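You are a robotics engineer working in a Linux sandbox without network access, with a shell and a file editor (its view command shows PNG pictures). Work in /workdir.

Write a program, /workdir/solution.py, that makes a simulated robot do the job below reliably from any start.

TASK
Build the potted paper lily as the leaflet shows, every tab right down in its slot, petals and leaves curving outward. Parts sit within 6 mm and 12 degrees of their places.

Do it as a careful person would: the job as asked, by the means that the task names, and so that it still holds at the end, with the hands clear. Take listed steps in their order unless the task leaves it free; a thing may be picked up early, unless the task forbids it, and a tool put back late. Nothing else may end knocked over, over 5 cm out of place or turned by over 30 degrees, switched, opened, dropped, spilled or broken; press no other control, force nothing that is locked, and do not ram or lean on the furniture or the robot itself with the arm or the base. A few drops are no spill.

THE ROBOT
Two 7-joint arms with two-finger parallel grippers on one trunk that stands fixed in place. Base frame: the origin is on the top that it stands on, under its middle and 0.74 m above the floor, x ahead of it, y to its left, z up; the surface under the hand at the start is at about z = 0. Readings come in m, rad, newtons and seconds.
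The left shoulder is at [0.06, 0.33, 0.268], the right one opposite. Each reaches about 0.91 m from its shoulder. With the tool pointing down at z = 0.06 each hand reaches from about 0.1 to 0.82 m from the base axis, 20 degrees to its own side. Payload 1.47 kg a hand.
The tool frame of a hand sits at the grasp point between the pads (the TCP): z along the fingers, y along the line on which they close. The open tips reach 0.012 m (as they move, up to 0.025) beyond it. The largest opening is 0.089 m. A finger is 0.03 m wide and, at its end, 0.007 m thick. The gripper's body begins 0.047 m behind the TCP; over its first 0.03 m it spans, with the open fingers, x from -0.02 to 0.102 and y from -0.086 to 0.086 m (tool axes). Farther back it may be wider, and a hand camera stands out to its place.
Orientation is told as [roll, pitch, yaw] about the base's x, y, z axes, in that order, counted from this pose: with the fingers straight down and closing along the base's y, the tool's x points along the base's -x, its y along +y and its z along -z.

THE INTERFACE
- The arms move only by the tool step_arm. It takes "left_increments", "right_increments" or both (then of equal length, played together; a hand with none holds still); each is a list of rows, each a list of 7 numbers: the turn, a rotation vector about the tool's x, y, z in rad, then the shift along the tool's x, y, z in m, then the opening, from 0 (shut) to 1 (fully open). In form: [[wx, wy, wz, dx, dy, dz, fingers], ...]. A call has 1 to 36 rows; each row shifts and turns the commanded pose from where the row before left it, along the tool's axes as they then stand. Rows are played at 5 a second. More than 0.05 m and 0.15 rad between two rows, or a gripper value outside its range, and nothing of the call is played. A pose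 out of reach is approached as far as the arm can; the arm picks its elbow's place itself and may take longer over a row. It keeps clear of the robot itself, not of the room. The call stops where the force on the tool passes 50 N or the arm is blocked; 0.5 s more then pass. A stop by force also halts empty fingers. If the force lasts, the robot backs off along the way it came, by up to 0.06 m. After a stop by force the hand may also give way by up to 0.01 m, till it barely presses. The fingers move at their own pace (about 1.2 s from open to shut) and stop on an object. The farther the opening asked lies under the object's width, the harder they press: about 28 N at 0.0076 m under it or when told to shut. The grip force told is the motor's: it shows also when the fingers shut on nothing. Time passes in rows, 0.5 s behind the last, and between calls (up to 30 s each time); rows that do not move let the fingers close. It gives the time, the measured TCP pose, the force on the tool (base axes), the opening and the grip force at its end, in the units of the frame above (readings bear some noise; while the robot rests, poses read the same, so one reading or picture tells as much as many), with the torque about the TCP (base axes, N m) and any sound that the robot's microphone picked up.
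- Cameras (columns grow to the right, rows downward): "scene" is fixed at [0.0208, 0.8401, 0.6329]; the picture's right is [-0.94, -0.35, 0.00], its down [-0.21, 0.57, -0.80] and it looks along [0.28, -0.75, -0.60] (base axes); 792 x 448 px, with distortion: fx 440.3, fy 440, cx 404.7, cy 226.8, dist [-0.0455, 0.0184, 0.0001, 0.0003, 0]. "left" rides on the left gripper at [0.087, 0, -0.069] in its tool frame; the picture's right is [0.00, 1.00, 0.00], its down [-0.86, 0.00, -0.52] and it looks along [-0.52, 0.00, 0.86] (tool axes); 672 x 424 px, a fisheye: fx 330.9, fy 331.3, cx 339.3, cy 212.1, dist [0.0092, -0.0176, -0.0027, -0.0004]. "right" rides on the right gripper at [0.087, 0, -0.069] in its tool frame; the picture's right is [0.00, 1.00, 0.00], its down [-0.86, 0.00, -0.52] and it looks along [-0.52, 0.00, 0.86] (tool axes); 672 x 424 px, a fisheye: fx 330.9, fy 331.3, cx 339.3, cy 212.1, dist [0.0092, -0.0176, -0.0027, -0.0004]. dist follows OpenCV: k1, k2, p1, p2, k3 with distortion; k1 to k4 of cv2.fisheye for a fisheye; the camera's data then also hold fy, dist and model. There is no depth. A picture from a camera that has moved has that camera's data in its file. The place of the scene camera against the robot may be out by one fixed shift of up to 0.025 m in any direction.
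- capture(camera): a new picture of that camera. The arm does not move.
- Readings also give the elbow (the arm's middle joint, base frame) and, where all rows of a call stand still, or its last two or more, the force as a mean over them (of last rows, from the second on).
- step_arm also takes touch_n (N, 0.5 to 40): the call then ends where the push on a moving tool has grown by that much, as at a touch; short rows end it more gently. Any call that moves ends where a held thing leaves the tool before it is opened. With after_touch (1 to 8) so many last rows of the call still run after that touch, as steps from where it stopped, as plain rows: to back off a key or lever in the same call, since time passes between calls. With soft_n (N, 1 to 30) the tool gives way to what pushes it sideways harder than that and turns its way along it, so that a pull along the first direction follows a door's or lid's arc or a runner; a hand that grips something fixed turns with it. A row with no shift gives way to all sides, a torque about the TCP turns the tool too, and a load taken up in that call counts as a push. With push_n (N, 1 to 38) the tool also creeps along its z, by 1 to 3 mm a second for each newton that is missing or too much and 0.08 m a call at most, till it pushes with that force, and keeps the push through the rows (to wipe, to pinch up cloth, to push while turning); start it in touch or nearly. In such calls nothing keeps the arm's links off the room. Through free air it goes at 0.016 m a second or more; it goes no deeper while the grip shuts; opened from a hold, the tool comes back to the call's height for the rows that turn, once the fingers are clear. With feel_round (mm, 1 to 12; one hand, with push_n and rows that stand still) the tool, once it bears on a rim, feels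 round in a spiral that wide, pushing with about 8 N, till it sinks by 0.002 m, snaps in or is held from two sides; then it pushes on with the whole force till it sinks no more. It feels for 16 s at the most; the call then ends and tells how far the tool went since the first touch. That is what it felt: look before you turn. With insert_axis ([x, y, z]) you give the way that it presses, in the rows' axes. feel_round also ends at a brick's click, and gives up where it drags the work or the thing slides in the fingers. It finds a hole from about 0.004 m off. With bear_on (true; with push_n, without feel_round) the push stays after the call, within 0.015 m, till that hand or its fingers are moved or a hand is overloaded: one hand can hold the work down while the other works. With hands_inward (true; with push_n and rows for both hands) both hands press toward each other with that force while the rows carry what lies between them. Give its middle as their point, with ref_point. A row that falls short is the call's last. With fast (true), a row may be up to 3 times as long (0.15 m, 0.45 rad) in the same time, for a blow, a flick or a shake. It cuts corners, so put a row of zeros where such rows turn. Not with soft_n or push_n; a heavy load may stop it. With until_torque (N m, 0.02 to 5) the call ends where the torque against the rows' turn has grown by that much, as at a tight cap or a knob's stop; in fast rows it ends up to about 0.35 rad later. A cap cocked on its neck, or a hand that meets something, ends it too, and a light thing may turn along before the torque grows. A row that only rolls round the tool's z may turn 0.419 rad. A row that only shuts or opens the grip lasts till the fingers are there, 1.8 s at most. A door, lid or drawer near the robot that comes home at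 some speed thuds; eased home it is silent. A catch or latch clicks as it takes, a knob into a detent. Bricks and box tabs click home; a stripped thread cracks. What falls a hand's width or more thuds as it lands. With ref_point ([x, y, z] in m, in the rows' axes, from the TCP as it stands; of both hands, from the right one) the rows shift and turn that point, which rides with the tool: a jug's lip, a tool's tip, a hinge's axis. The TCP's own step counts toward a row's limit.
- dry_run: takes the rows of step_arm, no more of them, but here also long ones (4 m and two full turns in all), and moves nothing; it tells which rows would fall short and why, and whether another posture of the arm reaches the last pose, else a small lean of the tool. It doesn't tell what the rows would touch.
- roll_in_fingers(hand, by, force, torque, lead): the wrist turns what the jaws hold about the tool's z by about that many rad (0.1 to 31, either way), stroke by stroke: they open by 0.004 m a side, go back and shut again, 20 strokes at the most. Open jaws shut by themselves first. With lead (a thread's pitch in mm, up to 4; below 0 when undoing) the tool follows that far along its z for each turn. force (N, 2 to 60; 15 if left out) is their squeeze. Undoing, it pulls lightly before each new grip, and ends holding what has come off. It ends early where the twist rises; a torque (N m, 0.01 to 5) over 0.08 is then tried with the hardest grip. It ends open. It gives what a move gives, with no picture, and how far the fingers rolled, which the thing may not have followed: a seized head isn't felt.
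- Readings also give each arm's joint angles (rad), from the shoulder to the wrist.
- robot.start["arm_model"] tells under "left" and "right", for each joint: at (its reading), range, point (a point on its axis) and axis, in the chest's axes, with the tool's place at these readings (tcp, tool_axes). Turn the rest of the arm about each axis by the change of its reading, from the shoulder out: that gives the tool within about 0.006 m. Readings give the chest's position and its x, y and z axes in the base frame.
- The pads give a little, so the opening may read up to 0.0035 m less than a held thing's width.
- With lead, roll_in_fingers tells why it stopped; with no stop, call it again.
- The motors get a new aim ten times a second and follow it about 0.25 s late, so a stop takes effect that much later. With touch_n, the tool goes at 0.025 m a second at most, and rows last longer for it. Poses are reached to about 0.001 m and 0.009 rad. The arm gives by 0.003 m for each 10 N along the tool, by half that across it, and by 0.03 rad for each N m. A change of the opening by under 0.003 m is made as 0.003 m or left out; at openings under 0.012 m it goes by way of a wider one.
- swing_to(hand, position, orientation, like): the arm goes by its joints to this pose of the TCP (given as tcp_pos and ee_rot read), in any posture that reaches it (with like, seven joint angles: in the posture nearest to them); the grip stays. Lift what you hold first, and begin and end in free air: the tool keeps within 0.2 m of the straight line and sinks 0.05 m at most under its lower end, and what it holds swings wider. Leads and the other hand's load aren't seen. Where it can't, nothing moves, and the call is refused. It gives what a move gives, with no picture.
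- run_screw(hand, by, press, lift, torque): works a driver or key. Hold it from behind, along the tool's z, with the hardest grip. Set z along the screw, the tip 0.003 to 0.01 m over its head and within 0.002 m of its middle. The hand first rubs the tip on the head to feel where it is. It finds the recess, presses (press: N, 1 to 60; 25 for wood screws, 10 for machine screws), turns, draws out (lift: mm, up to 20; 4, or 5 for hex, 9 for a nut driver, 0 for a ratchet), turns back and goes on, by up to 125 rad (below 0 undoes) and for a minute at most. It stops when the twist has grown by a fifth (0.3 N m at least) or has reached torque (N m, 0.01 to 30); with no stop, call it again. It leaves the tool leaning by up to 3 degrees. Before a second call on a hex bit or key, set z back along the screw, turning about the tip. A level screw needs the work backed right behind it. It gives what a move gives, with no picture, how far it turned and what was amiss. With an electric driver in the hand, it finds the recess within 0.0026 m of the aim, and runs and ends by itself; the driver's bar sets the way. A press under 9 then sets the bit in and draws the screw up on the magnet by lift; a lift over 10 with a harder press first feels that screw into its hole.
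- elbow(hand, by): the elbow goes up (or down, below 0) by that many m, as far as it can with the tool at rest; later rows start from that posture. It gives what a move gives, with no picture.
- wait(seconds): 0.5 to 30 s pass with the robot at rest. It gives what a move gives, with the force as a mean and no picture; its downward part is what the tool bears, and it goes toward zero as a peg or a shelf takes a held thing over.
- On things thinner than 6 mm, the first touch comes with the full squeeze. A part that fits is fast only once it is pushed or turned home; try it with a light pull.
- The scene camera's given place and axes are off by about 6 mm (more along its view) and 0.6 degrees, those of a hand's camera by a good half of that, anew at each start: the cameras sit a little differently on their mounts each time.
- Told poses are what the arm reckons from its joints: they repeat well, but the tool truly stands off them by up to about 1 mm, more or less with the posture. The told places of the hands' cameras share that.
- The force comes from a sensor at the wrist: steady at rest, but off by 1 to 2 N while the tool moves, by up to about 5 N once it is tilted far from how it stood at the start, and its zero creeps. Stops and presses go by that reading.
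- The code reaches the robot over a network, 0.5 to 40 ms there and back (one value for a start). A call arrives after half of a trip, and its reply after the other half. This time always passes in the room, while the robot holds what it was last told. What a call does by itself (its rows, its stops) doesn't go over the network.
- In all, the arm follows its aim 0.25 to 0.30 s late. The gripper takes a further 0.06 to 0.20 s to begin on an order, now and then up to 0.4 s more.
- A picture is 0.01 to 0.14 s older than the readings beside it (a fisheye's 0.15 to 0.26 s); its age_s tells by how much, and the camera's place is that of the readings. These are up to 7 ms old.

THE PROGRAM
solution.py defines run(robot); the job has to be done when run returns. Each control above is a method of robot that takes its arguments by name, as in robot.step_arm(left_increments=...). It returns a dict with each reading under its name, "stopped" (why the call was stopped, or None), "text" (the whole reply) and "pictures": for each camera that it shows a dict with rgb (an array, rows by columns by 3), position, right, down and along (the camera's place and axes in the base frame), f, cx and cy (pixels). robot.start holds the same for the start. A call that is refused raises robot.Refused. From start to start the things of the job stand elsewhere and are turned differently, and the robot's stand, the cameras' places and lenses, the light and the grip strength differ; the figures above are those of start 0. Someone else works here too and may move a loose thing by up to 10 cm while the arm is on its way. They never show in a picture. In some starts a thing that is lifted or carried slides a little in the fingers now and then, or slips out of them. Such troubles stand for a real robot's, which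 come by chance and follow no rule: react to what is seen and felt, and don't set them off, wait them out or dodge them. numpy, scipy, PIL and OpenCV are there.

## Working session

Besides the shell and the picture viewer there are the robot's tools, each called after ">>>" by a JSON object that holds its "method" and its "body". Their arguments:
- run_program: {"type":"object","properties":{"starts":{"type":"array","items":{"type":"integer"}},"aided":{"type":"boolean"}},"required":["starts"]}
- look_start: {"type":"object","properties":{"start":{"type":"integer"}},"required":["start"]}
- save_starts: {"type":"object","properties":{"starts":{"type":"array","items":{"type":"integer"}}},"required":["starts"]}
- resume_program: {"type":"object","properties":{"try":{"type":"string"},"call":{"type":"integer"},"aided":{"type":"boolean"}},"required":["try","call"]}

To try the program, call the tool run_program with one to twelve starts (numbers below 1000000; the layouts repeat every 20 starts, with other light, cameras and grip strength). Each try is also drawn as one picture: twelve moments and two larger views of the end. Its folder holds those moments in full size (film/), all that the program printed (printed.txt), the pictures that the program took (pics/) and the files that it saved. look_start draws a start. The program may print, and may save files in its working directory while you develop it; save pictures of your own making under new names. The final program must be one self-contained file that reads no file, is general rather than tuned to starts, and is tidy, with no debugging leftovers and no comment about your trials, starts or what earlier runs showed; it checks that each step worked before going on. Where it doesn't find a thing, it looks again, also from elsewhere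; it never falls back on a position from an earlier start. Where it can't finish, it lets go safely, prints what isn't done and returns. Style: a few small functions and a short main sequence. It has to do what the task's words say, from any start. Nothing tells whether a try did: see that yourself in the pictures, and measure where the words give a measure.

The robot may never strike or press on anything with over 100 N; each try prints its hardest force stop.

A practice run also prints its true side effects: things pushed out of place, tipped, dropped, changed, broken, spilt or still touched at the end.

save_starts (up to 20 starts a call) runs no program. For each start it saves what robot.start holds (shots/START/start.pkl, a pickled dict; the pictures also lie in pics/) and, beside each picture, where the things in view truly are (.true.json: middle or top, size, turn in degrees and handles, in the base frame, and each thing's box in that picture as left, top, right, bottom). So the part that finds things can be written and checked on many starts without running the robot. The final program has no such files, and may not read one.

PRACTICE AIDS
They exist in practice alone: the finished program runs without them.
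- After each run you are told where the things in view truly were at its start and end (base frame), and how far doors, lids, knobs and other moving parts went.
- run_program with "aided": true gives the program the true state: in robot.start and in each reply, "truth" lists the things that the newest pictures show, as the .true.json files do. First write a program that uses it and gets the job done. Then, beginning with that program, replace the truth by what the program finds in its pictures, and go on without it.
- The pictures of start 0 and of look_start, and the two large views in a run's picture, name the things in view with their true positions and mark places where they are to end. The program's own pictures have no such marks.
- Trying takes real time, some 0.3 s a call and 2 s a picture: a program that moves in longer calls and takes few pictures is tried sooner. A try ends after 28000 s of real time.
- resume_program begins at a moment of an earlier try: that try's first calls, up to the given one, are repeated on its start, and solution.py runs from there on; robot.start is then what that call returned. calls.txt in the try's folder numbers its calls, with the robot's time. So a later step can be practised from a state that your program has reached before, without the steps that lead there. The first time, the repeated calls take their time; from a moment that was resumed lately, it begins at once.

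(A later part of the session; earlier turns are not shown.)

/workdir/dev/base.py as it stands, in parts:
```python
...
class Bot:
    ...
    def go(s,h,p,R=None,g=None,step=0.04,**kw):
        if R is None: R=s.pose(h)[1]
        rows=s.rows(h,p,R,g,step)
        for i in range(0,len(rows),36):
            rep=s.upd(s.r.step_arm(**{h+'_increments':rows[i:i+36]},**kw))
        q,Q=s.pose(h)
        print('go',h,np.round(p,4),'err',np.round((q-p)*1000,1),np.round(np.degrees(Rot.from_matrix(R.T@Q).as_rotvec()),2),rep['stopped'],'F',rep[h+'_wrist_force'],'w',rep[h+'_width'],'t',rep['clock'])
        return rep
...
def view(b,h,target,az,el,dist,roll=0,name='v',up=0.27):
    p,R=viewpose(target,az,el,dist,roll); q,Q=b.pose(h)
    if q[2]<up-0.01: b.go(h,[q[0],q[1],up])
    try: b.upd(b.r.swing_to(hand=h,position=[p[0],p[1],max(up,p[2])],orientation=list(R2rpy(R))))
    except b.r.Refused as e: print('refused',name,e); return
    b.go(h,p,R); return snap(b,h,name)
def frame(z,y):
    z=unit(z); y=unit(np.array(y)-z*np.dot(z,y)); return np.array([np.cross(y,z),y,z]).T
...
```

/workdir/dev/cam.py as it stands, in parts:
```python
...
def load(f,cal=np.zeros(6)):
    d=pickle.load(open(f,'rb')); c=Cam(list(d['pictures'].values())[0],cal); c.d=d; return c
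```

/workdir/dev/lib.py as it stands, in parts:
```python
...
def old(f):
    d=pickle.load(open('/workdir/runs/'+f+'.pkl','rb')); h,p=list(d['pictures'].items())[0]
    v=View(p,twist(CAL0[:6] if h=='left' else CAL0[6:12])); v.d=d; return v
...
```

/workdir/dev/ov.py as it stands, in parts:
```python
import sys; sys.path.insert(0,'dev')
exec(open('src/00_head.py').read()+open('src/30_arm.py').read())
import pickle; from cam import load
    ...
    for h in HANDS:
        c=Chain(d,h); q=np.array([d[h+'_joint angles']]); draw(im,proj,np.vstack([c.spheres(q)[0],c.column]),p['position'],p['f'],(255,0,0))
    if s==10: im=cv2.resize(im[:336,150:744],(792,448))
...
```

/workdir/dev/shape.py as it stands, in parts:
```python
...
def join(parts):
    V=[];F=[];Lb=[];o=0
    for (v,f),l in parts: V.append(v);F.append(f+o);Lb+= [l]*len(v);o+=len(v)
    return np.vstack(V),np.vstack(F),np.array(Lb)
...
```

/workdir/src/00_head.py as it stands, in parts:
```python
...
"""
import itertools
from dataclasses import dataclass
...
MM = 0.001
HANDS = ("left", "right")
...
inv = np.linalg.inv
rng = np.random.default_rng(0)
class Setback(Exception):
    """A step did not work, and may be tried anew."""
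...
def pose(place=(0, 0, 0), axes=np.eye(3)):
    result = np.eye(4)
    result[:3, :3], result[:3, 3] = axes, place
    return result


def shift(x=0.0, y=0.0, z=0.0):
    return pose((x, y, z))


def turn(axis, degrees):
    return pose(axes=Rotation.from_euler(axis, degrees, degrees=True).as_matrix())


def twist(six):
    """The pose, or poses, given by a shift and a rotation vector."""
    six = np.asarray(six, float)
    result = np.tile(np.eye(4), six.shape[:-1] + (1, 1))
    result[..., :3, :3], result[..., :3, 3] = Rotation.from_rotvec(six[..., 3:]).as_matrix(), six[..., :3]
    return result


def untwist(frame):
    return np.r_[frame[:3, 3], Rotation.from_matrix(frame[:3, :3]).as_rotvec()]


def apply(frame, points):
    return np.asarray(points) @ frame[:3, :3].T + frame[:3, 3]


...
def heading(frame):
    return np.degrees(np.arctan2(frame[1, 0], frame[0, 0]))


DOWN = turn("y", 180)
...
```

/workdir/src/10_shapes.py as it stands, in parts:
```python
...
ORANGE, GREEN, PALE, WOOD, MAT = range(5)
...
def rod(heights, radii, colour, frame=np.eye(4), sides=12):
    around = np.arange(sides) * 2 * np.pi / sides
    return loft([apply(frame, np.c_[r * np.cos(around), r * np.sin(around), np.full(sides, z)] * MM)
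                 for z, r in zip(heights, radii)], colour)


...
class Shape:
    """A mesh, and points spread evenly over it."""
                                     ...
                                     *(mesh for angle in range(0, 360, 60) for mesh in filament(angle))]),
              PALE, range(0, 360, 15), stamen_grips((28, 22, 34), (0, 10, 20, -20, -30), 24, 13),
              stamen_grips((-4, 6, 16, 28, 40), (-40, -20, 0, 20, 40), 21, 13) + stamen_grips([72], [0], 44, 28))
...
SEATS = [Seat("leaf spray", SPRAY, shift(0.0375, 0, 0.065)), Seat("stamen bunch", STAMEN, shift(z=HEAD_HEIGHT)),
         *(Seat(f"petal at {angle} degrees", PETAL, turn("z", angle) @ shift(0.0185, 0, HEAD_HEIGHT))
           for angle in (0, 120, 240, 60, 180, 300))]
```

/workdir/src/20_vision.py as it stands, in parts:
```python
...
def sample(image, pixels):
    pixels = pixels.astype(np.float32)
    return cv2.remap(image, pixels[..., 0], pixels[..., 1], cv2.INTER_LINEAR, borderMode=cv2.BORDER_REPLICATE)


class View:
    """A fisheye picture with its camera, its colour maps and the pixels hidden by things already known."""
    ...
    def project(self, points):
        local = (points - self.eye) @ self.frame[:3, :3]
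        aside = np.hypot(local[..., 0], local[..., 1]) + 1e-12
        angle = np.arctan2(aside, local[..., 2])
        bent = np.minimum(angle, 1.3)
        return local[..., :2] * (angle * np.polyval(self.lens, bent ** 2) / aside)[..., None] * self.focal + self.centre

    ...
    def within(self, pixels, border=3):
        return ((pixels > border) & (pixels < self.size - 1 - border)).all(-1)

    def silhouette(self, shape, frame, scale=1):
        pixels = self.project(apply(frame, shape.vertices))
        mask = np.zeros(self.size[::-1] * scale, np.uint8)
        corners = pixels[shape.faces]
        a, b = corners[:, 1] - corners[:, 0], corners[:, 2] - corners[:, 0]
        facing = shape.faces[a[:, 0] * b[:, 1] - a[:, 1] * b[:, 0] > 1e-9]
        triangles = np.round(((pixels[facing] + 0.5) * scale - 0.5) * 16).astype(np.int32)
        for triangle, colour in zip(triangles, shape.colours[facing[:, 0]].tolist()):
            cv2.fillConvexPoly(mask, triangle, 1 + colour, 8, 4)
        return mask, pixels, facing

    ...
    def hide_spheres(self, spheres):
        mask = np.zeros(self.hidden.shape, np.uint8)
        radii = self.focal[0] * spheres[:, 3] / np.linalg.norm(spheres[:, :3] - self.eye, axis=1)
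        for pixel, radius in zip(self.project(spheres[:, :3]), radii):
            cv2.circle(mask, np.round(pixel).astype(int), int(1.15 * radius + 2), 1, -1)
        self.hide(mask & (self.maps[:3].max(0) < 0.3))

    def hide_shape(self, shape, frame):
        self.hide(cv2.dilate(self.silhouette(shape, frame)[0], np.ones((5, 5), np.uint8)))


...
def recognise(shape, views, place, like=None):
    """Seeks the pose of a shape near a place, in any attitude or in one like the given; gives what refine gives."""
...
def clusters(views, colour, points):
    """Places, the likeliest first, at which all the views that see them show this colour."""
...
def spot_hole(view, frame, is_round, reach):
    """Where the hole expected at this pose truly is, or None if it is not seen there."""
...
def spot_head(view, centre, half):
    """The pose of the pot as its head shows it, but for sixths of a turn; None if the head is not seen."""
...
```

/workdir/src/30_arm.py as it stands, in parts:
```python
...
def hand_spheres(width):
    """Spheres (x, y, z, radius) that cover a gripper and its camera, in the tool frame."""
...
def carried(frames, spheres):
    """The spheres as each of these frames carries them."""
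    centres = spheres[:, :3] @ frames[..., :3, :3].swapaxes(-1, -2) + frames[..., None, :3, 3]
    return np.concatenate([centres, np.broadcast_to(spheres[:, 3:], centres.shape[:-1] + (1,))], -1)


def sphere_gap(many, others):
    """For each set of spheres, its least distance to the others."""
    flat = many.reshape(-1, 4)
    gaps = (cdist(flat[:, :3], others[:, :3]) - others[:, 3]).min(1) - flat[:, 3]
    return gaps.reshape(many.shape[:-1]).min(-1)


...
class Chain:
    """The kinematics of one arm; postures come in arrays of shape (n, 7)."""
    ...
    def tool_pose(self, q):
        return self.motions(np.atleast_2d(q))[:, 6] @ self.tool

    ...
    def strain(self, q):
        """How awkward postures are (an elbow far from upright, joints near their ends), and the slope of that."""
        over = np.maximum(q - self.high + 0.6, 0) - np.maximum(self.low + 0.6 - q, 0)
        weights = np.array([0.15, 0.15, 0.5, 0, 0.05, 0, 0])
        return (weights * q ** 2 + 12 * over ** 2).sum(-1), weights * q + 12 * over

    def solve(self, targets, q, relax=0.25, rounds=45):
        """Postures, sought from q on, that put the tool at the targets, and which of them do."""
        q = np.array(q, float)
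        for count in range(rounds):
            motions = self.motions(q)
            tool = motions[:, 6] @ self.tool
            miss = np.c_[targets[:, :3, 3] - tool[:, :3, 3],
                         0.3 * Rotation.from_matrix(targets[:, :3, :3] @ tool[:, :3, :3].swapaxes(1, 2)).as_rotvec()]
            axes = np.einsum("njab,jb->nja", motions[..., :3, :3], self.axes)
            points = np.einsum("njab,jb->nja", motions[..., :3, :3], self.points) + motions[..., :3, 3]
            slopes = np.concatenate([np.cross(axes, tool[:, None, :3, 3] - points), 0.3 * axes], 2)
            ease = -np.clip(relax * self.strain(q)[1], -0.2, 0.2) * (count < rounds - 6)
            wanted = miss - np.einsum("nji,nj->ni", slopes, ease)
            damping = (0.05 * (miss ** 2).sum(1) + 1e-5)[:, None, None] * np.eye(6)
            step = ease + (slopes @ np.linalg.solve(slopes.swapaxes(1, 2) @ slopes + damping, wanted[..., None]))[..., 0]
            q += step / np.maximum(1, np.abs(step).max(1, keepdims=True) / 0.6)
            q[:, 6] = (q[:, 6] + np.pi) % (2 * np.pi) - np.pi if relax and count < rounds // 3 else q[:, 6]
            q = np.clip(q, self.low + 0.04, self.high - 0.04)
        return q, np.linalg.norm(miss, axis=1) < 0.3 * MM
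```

```bash
cd /workdir; sed -i 's/stamen_grips((28, 22, 34), (0, 10, 20, -20, -30), 24, 13)/stamen_grips((28, 22, 34), (0, 10, 20, 30), 24, 13)/' src/10_shapes.py
cat > src/40_motion.py <<'E'
# ---------------------------------------------------------------- moving among things

def box(centre, half):
    return shift(*centre), np.array(half)


BOARD = [box((0.045, 0, 0), (0.15, 0.37, 0.009)),
         *(box((-0.055, y, 0), (0.015, 0.095, 0.024)) for y in (0.23, -0.23)),
         *(box((0.095, y, 0), (0.02, 0.02, 0.024)) for y in (0.17, -0.15))]
OUT_OF_BOUNDS = [(shift(0.222, -0.02) @ turn("y", 24) @ shift(0.15, 0, 0.145), np.array([0.15, 0.3, 0.15])),
                 box((0.92, 0, 0), (0.5, 2, 2)), box((0, -1.22, 0), (2, 0.5, 2))]
POT = Shape([rod((9, 56, 56, 71), (42, 53, 56, 56), ORANGE, sides=24), rod((71, 95, 104, 121), (8, 8, 26, 26), GREEN)])


@dataclass(eq=False)
class Part:
    kind: Kind
    frame: np.ndarray
    seat: Seat = None

    @property
    def middle(self):
        return apply(self.frame, self.kind.shape.middle)


class Room:
    """What is known of the table: the board, the pot, the parts, and the space to stay out of."""

    def __init__(self):
        self.board = self.pot = None
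        self.parts = []

    def distance(self, points, ignore=None):
        """How far points are from everything but one part."""
        flat = points.reshape(-1, 3)
        if self.board is None:
            return np.min([flat[:, 2] - 0.28, 0.66 - flat[:, 0], 0.55 + flat[:, 1]], 0).reshape(points.shape[:-1])
        beyond = [np.abs(apply(inv(self.board @ frame), flat)) - half for frame, half in BOARD + OUT_OF_BOUNDS]
        radial = np.linalg.norm(flat[:, :2] - self.pot[:2, 3], axis=1)
        beyond += [np.c_[radial - radius, np.abs(flat[:, 2] - z) - half]
                   for radius, z, half in ((0.056, 0, 0.071), (0.009, 0.09, 0.02), (0.026, 0.108, 0.013))]
        gaps = [np.linalg.norm(np.maximum(b, 0), axis=1) + np.minimum(b.max(1), 0) for b in beyond] + [flat[:, 2]]
        clouds = [apply(part.frame, part.kind.shape.cloud) for part in self.parts if part is not ignore]
        if clouds:
            gaps.append(cKDTree(np.vstack(clouds)).query(flat, distance_upper_bound=0.09)[0])
        return np.min(gaps, 0).reshape(points.shape[:-1])

    def clearance(self, spheres, ignore=None):
        return (self.distance(spheres[..., :3], ignore) - spheres[..., 3]).min(-1)


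@dataclass
class Plan:
    """The posture from which an arm follows one of the lines offered to it."""
    cost: float
    index: int
    posture: np.ndarray
    line: np.ndarray


class Arm:
    """One arm with its gripper, its camera and the part that it holds."""

    def __init__(self, robot, readings, room, hand):
        self.robot, self.readings, self.room, self.hand = robot, readings, room, hand
        self.chain = Chain(robot.start, hand)
        self.side = 1 if hand == "left" else -1
        self.aim, self.opening, self.rest = self.tool, self.read("width"), self.posture
        self.mount = np.eye(4)
        self.other = self.load = self.hold = None

    def read(self, name):
        return np.array(self.readings[f"{self.hand}_{name}"])

    @property
    def posture(self):
        return self.read("joint angles")

    @property
    def tool(self):
        return pose(self.read("tcp_pos"), Rotation.from_euler("xyz", self.read("ee_rot")).as_matrix()) @ DOWN

    def call(self, control, **arguments):
        try:
            reply = getattr(self.robot, control)(**arguments)
        except self.robot.Refused as refusal:
            raise Setback(f"{control} was refused: {refusal}") from refusal
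        self.readings.update(reply)
        if reply.get("stopped"):
            self.aim = self.tool
            raise Setback(f"the {self.hand} arm {reply['stopped']}")
        return reply

    def hand_shape(self, width=None, kind=None, hold=None):
        """Spheres over the hand and over a part in it, in the tool frame; by default as they are now."""
        if width is None:
            width = max(self.opening, self.read("width"))
            kind, hold = self.load and self.load.kind, self.hold
        cloud = apply(hold, kind.shape.cloud[::5]) if kind else np.zeros((0, 3))
        return np.vstack([hand_spheres(width), np.c_[cloud, np.full(len(cloud), MM)]])

    def body(self, posture, hand=None):
        posture = posture[None]
        hand = carried(self.chain.tool_pose(posture), self.hand_shape() if hand is None else hand)
        return np.vstack([self.chain.column, self.chain.spheres(posture)[0], hand[0]])

    def clearance(self, postures, hand, beside, ignore=None):
        """The least gap in each posture to the room, to the arm's own links, and to the spheres beside it."""
        links, hand = self.chain.spheres(postures), carried(self.chain.tool_pose(postures), hand)
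        outer = np.concatenate([links[:, 8:], hand], 1)
        folds = [np.linalg.norm(a[:, :, None, :3] - b[:, None, :, :3], axis=-1) - a[:, :, None, 3] - b[:, None, :, 3]
                 for a, b in ((outer[:, 8:], links[:, :8]), (hand[:, -1:], links[:, 8:16]))]
        return np.min([self.room.clearance(outer, ignore), self.room.clearance(links[:, :8]) + 0.1 * (self.room.board is None),
                       sphere_gap(outer, np.vstack([POLE, beside, self.chain.column])),
                       sphere_gap(links[:, :8], np.vstack([POLE, beside])), *(fold.min((1, 2)) for fold in folds)], 0)

    def seeds(self, targets, count):
        """Postures from which to seek each target: the present one and others at random."""
        way = targets[:, :2, 3] - 0.2 * targets[:, :2, 2] - self.chain.points[0, :2]
        seeds = rng.normal((0, -0.2, 0, 1.8, 0, 1.1, 0), (0.3, 0.3, 0.4, 0.4, 1.2, 0.4, 1.7), (len(targets), count, 7))
        seeds[..., 0] -= np.arctan2(way[:, 1], way[:, 0])[:, None]
        seeds[:, 0] = self.posture
        return seeds.reshape(-1, 7)

    def plan(self, lines, hand=None, costs=0.0, ignore=None, beside=None, margin=MM):
        """The best way to follow one of these lines of tool poses, or None. Hands may differ from line to line."""
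        lines = np.array(lines).reshape(len(lines), -1, 4, 4)
        hands = np.broadcast_to(self.hand_shape() if hand is None else hand, (len(lines),) + np.shape(
            self.hand_shape() if hand is None else hand)[-2:])
        beside = self.other.body(self.other.rest, hand_spheres(0.06)) if beside is None else beside
        spheres = np.array([carried(line, hand) for line, hand in zip(lines, hands)])
        gaps = self.room.clearance(spheres, ignore)
        costs = costs + 0.003 / np.maximum(gaps.min(1), 1e-4)
        fit = np.flatnonzero((gaps.min(1) > margin) & (gaps[:, 0] > 5 * MM))
        fit = fit[np.argsort(costs[fit])]
        for batch in np.array_split(fit, range(40, len(fit), 40))[:6] if len(fit) else []:
            chosen = np.repeat(batch, 8)
            q, good = self.chain.solve(lines[chosen, 0], self.seeds(lines[batch, 0], 8))
            track = [q]
            for step in range(1, lines.shape[1]):
                q, reached = self.chain.solve(lines[chosen, step], q, 0, 6)
                good &= reached & (np.abs(q - track[-1]).max(1) < 0.5)
                track.append(q)
            track = np.stack(track, 1)
            good &= np.minimum(track - self.chain.low, self.chain.high - track).min((1, 2)) > 0.3
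            total = costs[chosen] + self.chain.strain(track)[0].max(1) + 0.03 * ((track[:, 0] - self.posture) ** 2).sum(1)
            for k in np.flatnonzero(good)[np.argsort(total[good])]:
                if self.clearance(track[k], hands[chosen[k]], beside, ignore).min() > margin:
                    return Plan(total[k], chosen[k], track[k, 0], lines[chosen[k]])
        return None

    def route(self, goal):
        """Postures by way of which the arm gets to the goal in straight moves of its joints."""
        hand, beside = self.hand_shape(), self.other.body(self.other.posture)
        ends = np.array([self.posture, goal])
        at_ends = self.clearance(ends, hand, beside, self.load)

        def free(postures):
            wanted = (0.7 * at_ends - MM + 0.04 * cdist(postures, ends)).min(1)
            return self.clearance(postures, hand, beside, self.load) > np.minimum(wanted, 0.025)

        def open_between(a, b):
            postures = np.linspace(a, b, int(np.linalg.norm((a - b) * REACH) / 0.012) + 3)
            return all(free(postures[first::4]).all() for first in (2, 0, 1, 3) if first < len(postures))

        if open_between(*ends):
            return [goal]
        raised = [self.chain.solve(shift(z=z) @ self.chain.tool_pose(ends), ends, 0, 12)[0] for z in (0.05, 0.12, 0.22)]
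        raised = np.vstack(raised)
        mixes = rng.dirichlet(np.full(7, 0.4), 240) @ np.vstack([raised, self.rest])
        others = np.vstack([raised, self.rest, mixes + rng.normal(0, 0.3, mixes.shape) * rng.uniform(0, 2, (240, 1))])
        others = np.clip(others, self.chain.low + 0.2, self.chain.high - 0.2)
        nodes = np.vstack([ends, others[free(others)]])
        lengths, tried = cdist(nodes * REACH, nodes * REACH) ** 1.3 + 0.1, set()
        for _ in range(250):
            before = dijkstra(lengths, indices=1, return_predecessors=True)[1]
            path = [0]
            while path[-1] != 1 and before[path[-1]] >= 0:
                path.append(before[path[-1]])
            if path[-1] != 1:
                break
            for a, b in itertools.pairwise(path):
                if (a, b) not in tried and not open_between(nodes[a], nodes[b]):
                    lengths[a, b] = lengths[b, a] = np.inf
                    break
                tried.add((a, b))
            else:
                return nodes[path[1:]]
        raise Setback(f"the {self.hand} arm finds no free way")

    def swing(self, goal, target=None):
        """Goes to a posture through free air, in hops so short that the robot takes the way that was checked."""
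        for via in self.route(goal):
            count = int(np.abs((via - self.posture) * (1, 1, 1, 1, 0.7, 0.7, 0.35)).max() / 0.9) + 1
            for hop in np.linspace(self.posture, via, count + 1)[1:]:
                self.aim = target if target is not None and np.allclose(hop, goal) else self.chain.tool_pose(hop)[0]
                angles = Rotation.from_matrix((self.aim @ inv(DOWN))[:3, :3]).as_euler("xyz")
                self.call("swing_to", hand=self.hand, position=self.aim[:3, 3].tolist(), orientation=angles.tolist(),
                          like=hop.tolist())

    def go(self, plan):
        if plan is None:
            raise Setback(f"the {self.hand} arm cannot get there")
        self.swing(plan.posture, plan.line[0])

    def slide(self, target, pace=0.012, still=0, **guard):
        """Moves the tool in a straight line, by this much a row."""
        shifted, turned = target[:3, 3] - self.aim[:3, 3], untwist(inv(self.aim) @ target)[3:]
        count = int(np.clip(max(np.linalg.norm(shifted) / pace, np.linalg.norm(turned) / 0.08) + 1, 1, 32))
        axes = (self.aim @ twist(np.outer(np.arange(count) / count, np.r_[0, 0, 0, turned])))[:, :3, :3]
        rows = [[*turned / count, *shifted @ a / count] for a in axes] + [[0] * 6] * still
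        self.aim = target
        self.play(rows, **guard)

    def play(self, rows, **guard):
        rows = [[*map(float, row), float(min(1, self.opening / 0.089))] for row in rows]
        self.call("step_arm", **{f"{self.hand}_increments": rows}, **guard)

    def jaws(self, width):
        self.opening = width
        self.play([[0] * 6])

    def park(self):
        if np.abs(self.posture - self.rest).max() > 0.1:
            self.swing(self.rest)

    def snap(self):
        """A picture, with the robot's own body marked as hiding what lies behind it."""
        self.call("wait", seconds=0.5)
        view = View(self.call("capture", camera=self.hand)["pictures"][self.hand], self.mount)
        own = carried(self.tool, hand_spheres(self.read("width")))[:-7]
        view.hide_spheres(np.vstack([own, self.chain.column, POLE[:10],
                                     self.other.body(self.other.posture, hand_spheres(self.other.read("width")))]))
        return view


REACH = np.array([0.5, 0.5, 0.35, 0.4, 0.25, 0.3, 0.12])


def sight(target, azimuth, elevation, distance, roll=0):
    """The tool pose from which the hand's camera looks at a point, the fingers above it if it is not rolled."""
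    eye = shift(*target) @ turn("z", azimuth) @ turn("y", -elevation) @ shift(distance)
    return eye @ turn("y", -90) @ turn("z", roll - 90) @ inv(CAMERA)
E
cat > dev/t.py <<'E'
from lib import *
class Fake:
    def __init__(s,k): s.start=pickle.load(open(f'shots/{k}/start.pkl','rb'))
r=Fake(3); rd=dict(r.start); room=Room(); L,R=[Arm(r,rd,room,h) for h in HANDS]; L.other,R.other=R,L
print(sight((0,0,0),180,90,.4)@CAMERA, sight((0,0,0),180,60,.4))
def show(n,arm,p,t):
    print(n,round(time.time()-t,2),None if p is None else (round(p.cost,2),p.index,p.posture))
    if p is not None:
        t=time.time()
        try: print('   route',len(arm.route(p.posture)),round(time.time()-t,2))
        except Setback as e: print(e,time.time()-t)
for a in (L,R):
    t=time.time(); p=a.plan([sight((.27,a.side*.2,0),180,90,.48,roll) for roll in (0,180)],beside=a.other.body(a.other.posture)); show('survey',a,p,t)
room.pot=shift(.315,.175)@turn('z',-90); room.board=shift(.315,.175)
for a in (L,R):
    t=time.time(); y=a.side*max(.3,a.side*.175+.4); p=a.plan([shift(.27,y,.36)@turn('z',k)@DOWN for k in (90,135,180,-135,-90)],beside=a.other.chain.column); show('rest',a,p,t); a.rest=p.posture
for a in (L,R): rd[a.hand+'_joint angles']=a.rest
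for a in (L,R):
  for s in SEATS:
    t=time.time(); K=s.kind
    lines=[[room.pot@s.frame@turn('z',k)@shift(x,0,z)@g.frame for x,z in((.045,.04),(0,.02),(0,0))] for g in K.final for k in K.turns]
    p=a.plan(lines,hand_spheres(K.final[0].wide),np.repeat([g.cost for g in K.final],len(K.turns))); show(s.name,a,p,t)
E
python3 dev/t.py
```

```text
[[ 0.   1.   0.  -0. ]
 [ 1.  -0.  -0.   0. ]
 [ 0.   0.  -1.   0.4]
 [ 0.   0.   0.   1. ]] [[-1.     0.    -0.019 -0.114]
 [ 0.     1.     0.    -0.   ]
 [ 0.019  0.    -1.     0.276]
 [ 0.     0.     0.     1.   ]]
survey 0.02 (np.float64(0.57), np.int64(1), array([ 0.596, -1.288,  0.238,  2.591, -0.118,  1.41 ,  0.707]))
the left arm finds no free way 0.11953330039978027
survey 0.02 (np.float64(0.72), np.int64(1), array([ 0.384, -1.348,  0.306,  2.593,  0.036,  1.403,  0.53 ]))
the right arm finds no free way 0.11096024513244629
rest 0.04 (np.float64(0.22), np.int64(4), array([-0.572, -0.533, -0.207,  2.143, -0.105,  1.522,  0.824]))
   route 1 0.02
rest 0.03 (np.float64(0.22), np.int64(4), array([ 0.061, -0.897,  0.042,  2.356,  0.033,  1.682, -1.479]))
   route 1 0.01
leaf spray 0.02 (np.float64(0.36), np.int64(0), array([ 0.556, -0.152,  0.295,  2.474,  0.06 ,  0.814,  2.376]))
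   route 1 0.01
stamen bunch 0.6 (np.float64(1.48), np.int64(96), array([-0.752,  0.549,  0.441,  2.614, -1.972, -1.196,  0.108]))
   route 3 0.19
petal at 0 degrees 0.02 (np.float64(0.26), np.int64(0), array([ 0.542, -0.377,  0.222,  2.387,  0.09 ,  1.125,  2.281]))
   route 1 0.01
petal at 120 degrees 0.02 (np.float64(0.44), np.int64(0), array([ 0.257, -0.38 ,  0.035,  2.398,  0.014,  1.123, -2.335]))
   route 1 0.01
petal at 240 degrees 0.02 (np.float64(0.96), np.int64(0), array([ 0.343, -1.07 ,  0.156,  2.781,  0.138,  1.427, -0.126]))
   route 1 0.01
petal at 60 degrees 0.02 None
petal at 180 degrees 0.02 (np.float64(0.64), np.int64(0), array([ 0.233, -0.764, -0.021,  2.656, -0.015,  1.249, -1.348]))
   route 1 0.01
petal at 300 degrees 0.02 (np.float64(0.54), np.int64(0), array([ 0.463, -0.794,  0.345,  2.638,  0.255,  1.277,  1.158]))
   route 1 0.01
leaf spray 0.02 (np.float64(0.3), np.int64(0), array([ 0.706,  0.047,  0.261,  2.26 , -0.016,  0.836, -0.593]))
   route 1 0.01
stamen bunch 0.51 (np.float64(0.65), np.int64(111), array([ 0.551,  0.559,  0.205,  1.852,  1.334,  1.404, -2.383]))
   route 1 0.02
petal at 0 degrees 0.02 (np.float64(0.27), np.int64(0), array([ 0.759,  0.023,  0.25 ,  1.997, -0.006,  1.122, -0.559]))
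   route 1 0.01
petal at 120 degrees 0.02 (np.float64(0.55), np.int64(0), array([ 0.76 ,  0.727,  0.458,  1.044, -0.301,  1.431, -2.508]))
   route 1 0.02
petal at 240 degrees 0.02 (np.float64(0.73), np.int64(0), array([ 1.048,  0.384,  0.284,  1.537, -0.111,  1.237,  1.873]))
   route 1 0.02
petal at 60 degrees 0.02 (np.float64(0.28), np.int64(0), array([ 0.752,  0.337,  0.205,  1.595, -0.072,  1.216, -1.647]))
   route 1 0.02
petal at 180 degrees 0.02 (np.float64(1.74), np.int64(0), array([ 1.282,  0.721, -0.198,  1.004,  0.132,  1.427,  2.684]))
   route 1 0.02
petal at 300 degrees 0.02 (np.float64(0.44), np.int64(0), array([ 0.857,  0.047,  0.367,  1.971, -0.019,  1.127,  0.709]))
   route 1 0.01
```

```bash
cd /workdir; python3 - <<'E'
s=open('src/30_arm.py').read()
a=s.index("            q[:, 6] = (q[:, 6]"); b=s.index("        return q, np.linalg")
s=s[:a]+"            q = (q + np.pi) % (2 * np.pi) - np.pi\n"+s[b:]
open('src/30_arm.py','w').write(s)
s=open('src/40_motion.py').read()
s=s.replace("""            return np.min([flat[:, 2] - 0.28, 0.66 - flat[:, 0], 0.55 + flat[:, 1]], 0).reshape(points.shape[:-1])
""","""            x, y, z = np.moveaxis(points, -1, 0)
            return np.min([z - 0.16, np.maximum(z - 0.27, 0.52 - x), 0.68 - x, 0.55 + y], 0)
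""").replace("self.room.clearance(links[:, :8]) + 0.1 * (self.room.board is None)","self.room.clearance(links[:, :8])")
open('src/40_motion.py','w').write(s)
E
cat >> dev/t.py <<'E'
print('coverage')
for px,py in ((.315,.175),(.315,-.225),(.265,-.075),(.265,.075),(.315,.025)):
  room.pot=shift(px,py)@turn('z',-90); room.board=shift(px,py)
  for a in (L,R):
    y=a.side*max(.3,a.side*py+.4); p=a.plan([shift(.27,y,.36)@turn('z',k)@DOWN for k in (90,135,180,-135,-90)],beside=a.other.chain.column); a.rest=p.posture; rd[a.hand+'_joint angles']=a.rest
  for a in (L,R):
    out=[]
    for s in SEATS:
      K=s.kind; lines=[[room.pot@s.frame@turn('z',k)@shift(x,0,z)@g.frame for x,z in((.045,.04),(0,.02),(0,0))] for g in K.final for k in K.turns]
      p=a.plan(lines,hand_spheres(K.final[0].wide),np.repeat([g.cost for g in K.final],len(K.turns))); out.append(None if p is None else round(float(p.cost),1))
    print(px,py,a.hand,out)
E
python3 dev/t.py | grep -v route | tail -32
```

```text
 [ 0.     0.     0.     1.   ]]
survey 0.03 (np.float64(0.55), np.int64(1), array([ 0.529, -1.305,  0.261,  2.592, -0.07 ,  1.404,  0.651]))
survey 0.03 (np.float64(0.7), np.int64(1), array([ 0.305, -1.372,  0.328,  2.592,  0.093,  1.407,  0.464]))
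rest 0.05 (np.float64(0.22), np.int64(4), array([-0.572, -0.533, -0.207,  2.143, -0.105,  1.522,  0.824]))
rest 0.04 (np.float64(0.22), np.int64(4), array([ 0.077, -0.897,  0.033,  2.356,  0.026,  1.682, -1.469]))
leaf spray 0.04 (np.float64(0.36), np.int64(0), array([ 0.556, -0.152,  0.295,  2.474,  0.06 ,  0.814,  2.376]))
stamen bunch 0.89 (np.float64(1.55), np.int64(116), array([-0.271,  0.36 ,  0.358,  2.147,  0.581,  1.885, -2.684]))
petal at 0 degrees 0.03 (np.float64(0.26), np.int64(0), array([ 0.518, -0.379,  0.244,  2.387,  0.099,  1.126,  2.272]))
petal at 120 degrees 0.03 (np.float64(0.43), np.int64(0), array([ 0.267, -0.38 ,  0.026,  2.398,  0.011,  1.123, -2.332]))
petal at 240 degrees 0.03 (np.float64(0.96), np.int64(0), array([ 0.327, -1.072,  0.167,  2.78 ,  0.148,  1.429, -0.138]))
petal at 60 degrees 0.03 None
petal at 180 degrees 0.04 (np.float64(0.64), np.int64(0), array([ 0.215, -0.764, -0.006,  2.656, -0.004,  1.249, -1.359]))
petal at 300 degrees 0.04 (np.float64(0.54), np.int64(0), array([ 0.509, -0.784,  0.309,  2.639,  0.227,  1.269,  1.186]))
leaf spray 0.03 (np.float64(0.3), np.int64(0), array([ 0.715,  0.047,  0.251,  2.26 , -0.016,  0.836, -0.594]))
stamen bunch 0.77 (np.float64(0.65), np.int64(111), array([ 0.558,  0.558,  0.196,  1.852,  1.337,  1.407, -2.384]))
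petal at 0 degrees 0.03 (np.float64(0.27), np.int64(0), array([ 0.763,  0.023,  0.246,  1.997, -0.006,  1.122, -0.559]))
petal at 120 degrees 0.03 (np.float64(0.55), np.int64(0), array([ 0.76 ,  0.727,  0.458,  1.044, -0.301,  1.431, -2.508]))
petal at 240 degrees 0.03 (np.float64(1.29), np.int64(1), array([ 1.129,  0.431,  0.28 ,  1.465, -0.289,  1.33 ,  1.991]))
petal at 60 degrees 0.03 (np.float64(0.28), np.int64(0), array([ 0.757,  0.337,  0.199,  1.595, -0.07 ,  1.216, -1.648]))
petal at 180 degrees 0.05 None
petal at 300 degrees 0.04 (np.float64(0.43), np.int64(0), array([ 0.931,  0.046,  0.292,  1.971, -0.015,  1.126,  0.706]))
coverage
0.315 0.175 left [0.4, 1.5, 0.3, 0.4, 1.0, None, 0.6, 0.5]
0.315 0.175 right [0.3, 0.7, 0.3, 0.6, 1.3, 0.3, 1.7, 1.1]
0.315 -0.225 left [None, 1.0, None, 0.5, 0.3, None, 0.3, 0.5]
0.315 -0.225 right [None, 1.4, 0.7, 1.4, 1.1, 0.2, 0.7, 1.3]
0.265 -0.075 left [1.5, 0.9, None, 0.4, 0.3, 0.8, 0.3, 0.4]
0.265 -0.075 right [None, 1.0, 0.4, None, 0.6, 0.2, 0.8, 0.7]
0.265 0.075 left [0.9, 1.3, 0.4, 0.5, 0.6, None, 0.6, 0.3]
0.265 0.075 right [0.3, 0.6, 0.2, 0.5, None, 0.2, None, 0.4]
0.315 0.025 left [0.7, 1.1, 0.5, 0.5, 0.3, None, 0.3, 0.3]
0.315 0.025 right [0.3, 0.6, 0.2, 1.2, 0.6, 0.2, 1.3, 0.4]
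```

```bash
cd /workdir; python3 - <<'E'
s=open('src/40_motion.py').read()
s=s.replace("""        seeds[:, 0] = self.posture
""","""        seeds[:, -2:, 4:6] = (-2.3, -1), (2.3, -1)
        seeds[:, 0] = self.posture
""").replace("np.repeat(batch, 8)","np.repeat(batch, count)").replace("self.seeds(lines[batch, 0], 8)","self.seeds(lines[batch, 0], count)").replace("            chosen = np.repeat","            count = max(8, 60 // len(batch))\n            chosen = np.repeat")
open('src/40_motion.py','w').write(s)
E
cat >> dev/t.py <<'E'
      if p is not None and p.cost>1.1: print('     ',s.name,p.posture)
E
python3 - <<'E'
s=open('/workdir/dev/t.py').read()
s=s.replace("    print(px,py,a.hand,out)\n      if p is not None and p.cost>1.1: print('     ',s.name,p.posture)\n","      if p is not None and p.cost>1.1: print('     ',s.name,p.posture)\n    print(px,py,a.hand,out)\n")
open('/workdir/dev/t.py','w').write(s)
E
python3 dev/t.py | sed -n '/coverage/,$p'
```

```text
coverage
      stamen bunch [-0.821  0.57   0.508  2.61  -1.995 -1.161  0.129]
0.315 0.175 left [0.4, 1.4, 0.3, 0.4, 1.0, None, 0.6, 0.5]
      petal at 180 degrees [ 1.283  0.721 -0.2    1.004  0.133  1.428  2.684]
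0.315 0.175 right [0.3, 0.7, 0.3, 0.6, 0.7, 0.3, 1.7, 0.4]
0.315 -0.225 left [None, 1.0, None, 0.5, 0.3, None, 0.3, 0.5]
      stamen bunch [-0.296  1.015  1.054  1.794 -0.36   2.464 -2.568]
      petal at 120 degrees [-0.831 -0.718  1.03   2.303  0.622  1.316  2.507]
      petal at 240 degrees [ 0.207 -0.998  0.406  2.71   0.343  1.4    0.9  ]
      petal at 300 degrees [-0.036 -1.199  0.231  2.81   0.215  1.522 -0.485]
0.315 -0.225 right [None, 1.5, 0.7, 1.4, 1.1, 0.2, 0.7, 1.3]
      leaf spray [ 1.42   0.46  -0.249  1.702  0.13   0.996  2.695]
      petal at 0 degrees [ 1.229  0.253 -0.048  1.705  0.013  1.184  2.748]
0.265 -0.075 left [1.4, 0.9, 1.5, 0.4, 0.3, 0.8, 0.3, 0.4]
      leaf spray [-0.991 -0.611  1.146  2.539 -2.471 -1.     1.242]
0.265 -0.075 right [2.2, 1.0, 0.4, None, 0.6, 0.2, 0.8, 0.7]
      stamen bunch [ 0.049  0.818  0.841  1.697  0.062  2.153 -2.511]
      petal at 60 degrees [ 2.455 -0.559 -1.431  1.99  -0.465  1.424 -2.463]
0.265 0.075 left [0.9, 1.3, 0.4, 0.5, 0.6, 3.2, 0.6, 0.3]
0.265 0.075 right [0.3, 0.6, 0.2, 0.5, 0.7, 0.2, None, 0.4]
0.315 0.025 left [0.7, 1.1, 0.5, 0.5, 0.3, None, 0.3, 0.3]
      petal at 120 degrees [ 0.407  0.226  0.51   1.774 -0.119  1.172 -2.712]
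      petal at 180 degrees [ 1.031  0.172  0.032  1.812 -0.006  1.158  2.636]
0.315 0.025 right [0.3, 0.6, 0.2, 1.2, 0.6, 0.2, 1.3, 0.4]
```

```bash
cd /workdir; cat > dev/t2.py <<'E'
from lib import *
class Fake:
    def __init__(s,k): s.start=pickle.load(open(f'shots/{k}/start.pkl','rb'))
r=Fake(3); rd=dict(r.start); room=Room(); L,R=[Arm(r,rd,room,h) for h in HANDS]; L.other,R.other=R,L
for px,py,a,k in ((.315,-.225,R,0),(.315,-.225,L,0),(.315,-.225,L,5),(.265,-.075,R,3),(.315,.025,L,5)):
    room.pot=shift(px,py)@turn('z',-90); room.board=shift(px,py); s=SEATS[k]; g=s.kind.final[0]
    for x,z in ((.045,.04),(0,0)):
        T=(room.pot@s.frame@shift(x,0,z)@g.frame)[None].repeat(40,0)
        q,ok=a.chain.solve(T,a.seeds(T[:1],40)); q=q[ok]; m=np.minimum(q-a.chain.low,a.chain.high-q).min(1); c=a.clearance(q,hand_spheres(g.wide),a.other.chain.column); st=a.chain.strain(q)[0]
        print(px,py,a.hand,s.name,ok.sum()); o=np.argsort(st); print(np.c_[q,m,c,st][o[[0,len(o)//3,2*len(o)//3]]])
E
python3 dev/t2.py
```

```text
0.315 -0.225 right leaf spray 40
[[-0.067 -0.665 -0.061  2.882 -0.047  0.924 -1.657  0.277  0.076  1.319]
 [-0.086 -0.664 -0.041  2.882 -0.031  0.923 -1.669  0.277  0.076  1.319]
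 [-0.126 -0.664  0.003  2.882  0.002  0.923 -1.696  0.277  0.076  1.32 ]]
0.315 -0.225 right leaf spray 40
[[ 0.015 -0.56   0.045  2.951  0.035  0.75  -1.544  0.208  0.034  1.891]
 [ 0.036 -0.559  0.019  2.951  0.015  0.749 -1.529  0.208  0.034  1.891]
 [ 0.077 -0.559 -0.03   2.951 -0.023  0.75  -1.501  0.208  0.034  1.892]]
0.315 -0.225 left leaf spray 0Traceback (most recent call last):
  File "/workdir/dev/t2.py", line 10, in <module>
    print(px,py,a.hand,s.name,ok.sum()); o=np.argsort(st); print(np.c_[q,m,c,st][o[[0,len(o)//3,2*len(o)//3]]])
                                                                                 ~^^^^^^^^^^^^^^^^^^^^^^^^^^^
IndexError: index 0 is out of bounds for axis 0 with size 0
```

```bash
cd /workdir; python3 - <<'E'
s=open('src/40_motion.py').read()
s=s.replace("good &= np.minimum(track - self.chain.low, self.chain.high - track).min((1, 2)) > 0.3","good &= (np.minimum(track - self.chain.low, self.chain.high - track) > SPARE).all((1, 2))")
s=s.replace("""REACH = np.array([0.5, 0.5, 0.35, 0.4, 0.25, 0.3, 0.12])


""","")
s=s.replace("""@dataclass
class Plan:""","""REACH = np.array([0.5, 0.5, 0.35, 0.4, 0.25, 0.3, 0.12])
SPARE = np.array([0.3, 0.2, 0.3, 0.1, 0.3, 0.2, 0.3])


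@dataclass
class Plan:""")
s=s.replace("""        hands = np.broadcast_to(self.hand_shape() if hand is None else hand, (len(lines),) + np.shape(
            self.hand_shape() if hand is None else hand)[-2:])
""","""        hand = self.hand_shape() if hand is None else np.array(hand)
        hands = np.broadcast_to(hand, (len(lines), *hand.shape[-2:]))
""").replace("carried(line, hand) for line, hand in zip(lines, hands)","carried(*pair) for pair in zip(lines, hands)")
open('src/40_motion.py','w').write(s)
s=open('src/30_arm.py').read()
s=s.replace("""        over = np.maximum(q - self.high + 0.6, 0) - np.maximum(self.low + 0.6 - q, 0)
""","""        over = q - np.clip(q, self.low + 2 * SPARE, self.high - 2 * SPARE)
""")
open('src/30_arm.py','w').write(s)
E
cat > src/50_survey.py <<'E'
# ---------------------------------------------------------------- finding things

def look(arm, targets, azimuths, elevations, distance, rolls=(0, 60, -60, 120, -120, 180), beside=None):
    """A picture from the handiest of these viewpoints."""
    poses = [sight(*way, distance, roll) for *way, roll in itertools.product(targets, azimuths, elevations, rolls)]
    arm.go(arm.plan(poses, beside=beside, margin=0.015))
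    return arm.snap()


def take_turn(arm):
    arm.other.park()
    return arm


def first_sight(arms):
    """The pot's pose but for sixths of a turn, and the view that showed it."""
    for x, y in ((0.28, 0.2), (0.33, 0.12), (0.25, 0.32), (0.3, 0.03)):
        for arm in arms:
            with contextlib.suppress(Setback):
                view = look(arm, [(x, arm.side * y, 0)], [180], [90], 0.46, (0, 180), arm.other.body(arm.other.posture))
                head = spot_head(view, np.array([0.3, arm.side * y]), (0.22, 0.45))
                if head is not None:
                    return head, view
    raise Setback("the pot is not to be seen")


def fit_board(views, guess):
    """The board's pose, by its wooden racks and the rim of its mat."""
    square = np.stack(np.meshgrid(np.linspace(-1, 1, 5), np.linspace(-1, 1, 21), 1), -1).reshape(-1, 3)
    wood = np.vstack([apply(frame, square * half * (0.9, 0.95, 1)) for frame, half in BOARD[1:]])
    rim, (frame, half) = square[np.abs(square[:, :2]).max(1) == 1], BOARD[0]
    tests = [(wood, WOOD, 1), *((apply(frame, rim * (half + (out, out, 0))), MAT, -np.sign(out)) for out in (-0.006, 0.006))]
    for size in (0.05, 0.02, 0.006, 0.002):
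        frames = guess @ twist(np.vstack([np.zeros(6), rng.normal(0, size, (400, 6)) * (1, 1, 0, 0, 0, 2)]))
        scores = 0
        for view, (points, colour, sign) in itertools.product(views, tests):
            pixels = view.project(carried(frames, points))
            scores += sign * (sample(cv2.GaussianBlur(view.maps[colour], (0, 0), 1 + 150 * size), pixels)
                              * view.within(pixels)).mean(1)
        guess = frames[scores.argmax()]
    return guess


def calibrate(arm, views, pot):
    """Finds how the camera sits on its mount from views of the holes in the head; gives the pot's pose."""
    sightings = []
    for view in views:
        head = spot_head(view, pot[:2, 3], (0.04, 0.04))
        if head is not None:
            head = head @ turn("z", 60 * round(heading(inv(head) @ pot) / 60))
            holes = [(seat, spot_hole(view, head @ seat.frame, seat.kind is STAMEN, 2.5 * MM)) for seat in SEATS[1:]]
            sightings += [(view, seat.frame[:3, 3], view.project(hole)) for seat, hole in holes if hole is not None]
    if len({id(view) for view, _, _ in sightings}) < 3:
        raise Setback("the head of the pot is not seen well enough")

    def misses(x):
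        for view in views:
            view.frame = view.told @ twist(x[:6])
        placed = pot @ twist([x[6], x[7], x[8], 0, 0, x[9]])
        return np.concatenate([view.project(apply(placed, point)) - pixel for view, point, pixel in sightings]
                              + [x / (0.004, 0.004, 0.004, 0.006, 0.006, 0.006, 1, 1, 0.0005, 10)])

    x = least_squares(misses, np.zeros(10), x_scale=MM).x
    misses(x)
    arm.mount = twist(x[:6])
    return pot @ twist([x[6], x[7], 0, 0, 0, x[9]])


def face_soil_slot(pot, views):
    """The pot's pose, turned by that sixth which points its x at the slot in the soil."""
    turns = [pot @ turn("z", angle) for angle in range(0, 360, 60)]
    votes = [sum(spot_hole(view, frame @ SEATS[0].frame, False, 2.5 * MM) is not None for view in views) for frame in turns]
    if max(votes) == 0:
        raise Setback("the slot in the soil is not to be seen")
    return turns[np.argmax(votes)]


def overview(arm, room, x=0.0):
    """Pictures from high over this arm's half of the table."""
    views = []
    for offsets in ((0.42, 0.36, 0.3), (0.14, 0.18, 0.22)):
        for offset in offsets:
            with contextlib.suppress(Setback):
                target = (0.24 + x, room.board[1, 3] + arm.side * offset, 0)
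                views.append(look(arm, [target], [180], [90], 0.42, (0, 180, 30, -30, 150, -150)))
                break
    return views


def get_bearings(arms, room):
    """Finds the pot and the board, calibrates both cameras on the pot, and gives the views taken."""
    room.pot, view = first_sight(arms)
    room.board = fit_board([view], shift(*room.pot[:3, 3]))
    for arm in arms:
        y = arm.side * max(0.3, arm.side * room.board[1, 3] + 0.4)
        poses = [shift(0.27, y, 0.36) @ turn("z", angle) @ DOWN for angle in range(90, 271, 45)]
        plan = arm.plan(poses, beside=arm.other.chain.column)
        arm.rest = plan.posture if plan else arm.rest
    views, pots = [], []
    for arm in arms:
        own, head = overview(take_turn(arm), room), room.pot[:3, 3] + (0, 0, HEAD_HEIGHT)
        for azimuth, distance in ((0, 0.15), (120, 0.2), (240, 0.15)):
            with contextlib.suppress(Setback):
                own.append(look(arm, [head], np.add(azimuth, (-25, 0, 25)), (55, 65), distance))
        pots.append(calibrate(arm, own, room.pot))
        views += own
    room.pot = face_soil_slot(pots[0] @ twist(untwist(inv(pots[0]) @ pots[1]) / 2), views)
    room.board = fit_board(views, room.board)
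    return views


def hide_known(room, views, ignore=None):
    for view in views:
        view.hide_shape(POT, room.pot)
        for part in room.parts:
            if part is not ignore:
                view.hide_shape(part.kind.shape, part.frame)


def convincing(shares):
    shares = shares[~np.isnan(shares)]
    return len(shares) > 0 and np.median(shares) > 0.55


def find_parts(room, views):
    """Adds the parts that these views show and that are not yet known."""
    hide_known(room, views)
    grid = np.mgrid[-0.37:0.22:0.008, -0.7:0.68:0.008, 0.006:0.2:0.008].reshape(3, -1).T
    grid = apply(room.board, grid)
    for kind in (STAMEN, SPRAY, PETAL):
        failed = [np.full(3, np.inf)]
        while len(failed) < 8 and sum(part.kind is kind for part in room.parts) < sum(s.kind is kind for s in SEATS):
            place = next((p for p in clusters(views, kind.colour, grid) if cdist([p], failed).min() > 0.02), None)
            if place is None:
                break
            showing = sorted((view for view in views if view.shows(place)), key=lambda v: np.linalg.norm(v.eye - place))
            frame, shares = recognise(kind.shape, showing[:4], place)
            if convincing(shares):
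                room.parts.append(Part(kind, frame))
                for view in views:
                    view.hide_shape(kind.shape, frame)
            else:
                failed.append(place)
E
sed -i 's/^import itertools/import contextlib\nimport itertools/' src/00_head.py
python3 - <<'E'
s=open('/workdir/src/20_vision.py').read()
s=s.replace("    def silhouette(","""    def shows(self, point):
        pixel = self.project(point)
        return self.within(pixel, 15) and not self.hidden[int(pixel[1]), int(pixel[0])]

    def silhouette(""")
open('/workdir/src/20_vision.py','w').write(s)
E
cat > dev/build.sh <<'E'
#!/bin/bash
# build.sh            -> clean solution.py
# build.sh a.py b.py  -> solution.py with dev files appended
cd /workdir
python3 - "$@" <<'P'
import sys,glob
parts=[open(f).read().strip('\n') for f in sorted(glob.glob('src/*.py'))+sys.argv[1:]]
open('solution.py','w').write('\n\n\n'.join(parts)+'\n')
P
python3 -m py_compile solution.py && wc -l solution.py
E
chmod +x dev/build.sh
cat > dev/debug.py <<'E'
# ---- dev only: records every call so that a run can be replayed offline
import pickle, time, traceback
np.set_printoptions(precision=3, suppress=True, linewidth=200)
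LOG = open('log.txt', 'w')
def log(*a):
    print(*a, file=LOG); LOG.flush()
class Recorder:
    def __init__(s, robot):
        s.robot, s.start, s.Refused, s.file, s.n, s.truth = robot, robot.start, robot.Refused, open('rec.pkl', 'wb'), 0, []
        s.save(robot.start)
    def save(s, x):
        if isinstance(x, dict) and x.get('pictures'):
            x = dict(x); x['pictures'] = {k: dict(p, rgb=cv2.imencode('.png', p['rgb'])[1]) for k, p in x['pictures'].items()}
        pickle.dump(x, s.file); s.file.flush()
    def __getattr__(s, name):
        def f(**kw):
            s.n += 1
            try: r = getattr(s.robot, name)(**kw)
            except s.Refused as e:
                s.save((name, kw)); s.save(str(e)); log(s.n, name, 'REFUSED', e); raise
            s.save((name, kw)); s.save(r); s.truth = r.get('truth', s.truth)
            h = kw.get('hand') or ('left' if 'left_increments' in kw else 'right' if 'right_increments' in kw else None)
            if h and h + '_tcp_pos' in r:
                q = np.array(r[h + '_joint angles'])
                log(s.n, r['clock'], name[:5], h[0], np.array(r[h + '_tcp_pos']) * 1000, 'q', q.round(2), 'F', r[h + '_wrist_force'], 'w', r[h + '_width'], r[h + '_grasp_force'],
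                    ('dq %.3f' % np.abs(q - kw['like']).max()) if 'like' in kw else '', r['stopped'] or '')
            elif name == 'capture': log(s.n, 'capture', kw['camera'])
            return r
        return f
E
cat > dev/e5.py <<'E'
def run(robot):
    robot = Recorder(robot); room = Room(); readings = dict(robot.start)
    arms = [Arm(robot, readings, room, h) for h in HANDS]; arms[0].other, arms[1].other = arms[1], arms[0]
    t = time.time()
    views = get_bearings(arms, room)
    print('pot', room.pot[:3, 3], heading(room.pot), 'board', room.board[:3, 3], heading(room.board), time.time() - t, readings['clock'])
    for a in arms: print(untwist(a.mount) * 1000)
    find_parts(room, views)
    for p in room.parts: print(p.kind.name, p.middle, heading(p.frame), np.degrees(np.arccos(p.frame[2, 2])))
    if abs(room.pot[1, 3] - .075) > .02: return
    arm = take_turn(arms[0]); g = PETAL.final[0]
    base = room.pot @ SEATS[6].frame @ shift(.06, 0, .03) @ g.frame
    arm.go(arm.plan([base])); out = []
    for i in range(16):
        arm.slide(shift(*rng.normal(0, 1.0 * MM, 3)) @ base); v = arm.snap()
        H = [spot_hole(v, room.pot @ s.frame, s.kind is STAMEN, 3 * MM) for s in SEATS[1:]]
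        e = np.mean([h - (room.pot @ s.frame)[:3, 3] for h, s in zip(H, SEATS[1:]) if h is not None], 0)
        head = room.pot[:3, 3] + [0, 0, HEAD_HEIGHT]; d = apply(arm.aim @ inv(arm.tool), head) - head
        out.append(np.r_[e[:2], d] * 1000)
    print(np.array(out), np.std(out, 0))
    SPARE[6] = .03
    for q7 in (2.4, 2.6, 2.75, 2.9):
        q = np.array([-0.2, -0.2, 0, 1.9, 0, 1.05, -q7]); q[5] = q[3] + q[1] * 1; T = arm.chain.tool_pose(q)[0]
        T = shift(.38, .33, .3) @ turn('z', 180 - np.degrees(q7)) @ DOWN
        q = arm.chain.solve(T[None], np.array([[0, -.3, 0, 2., 0, 1.4, -q7]]), 0)[0][0]
        log('q7 test', q); arm.swing(q)
        T = arm.aim
        for i in range(6): arm.slide(shift(0, 0, -.001 * (i + 1)) @ T)
        arm.slide(shift(0, 0, -.08) @ T); arm.slide(T)
E
dev/build.sh dev/debug.py dev/e5.py
```

```text
1037 solution.py
```

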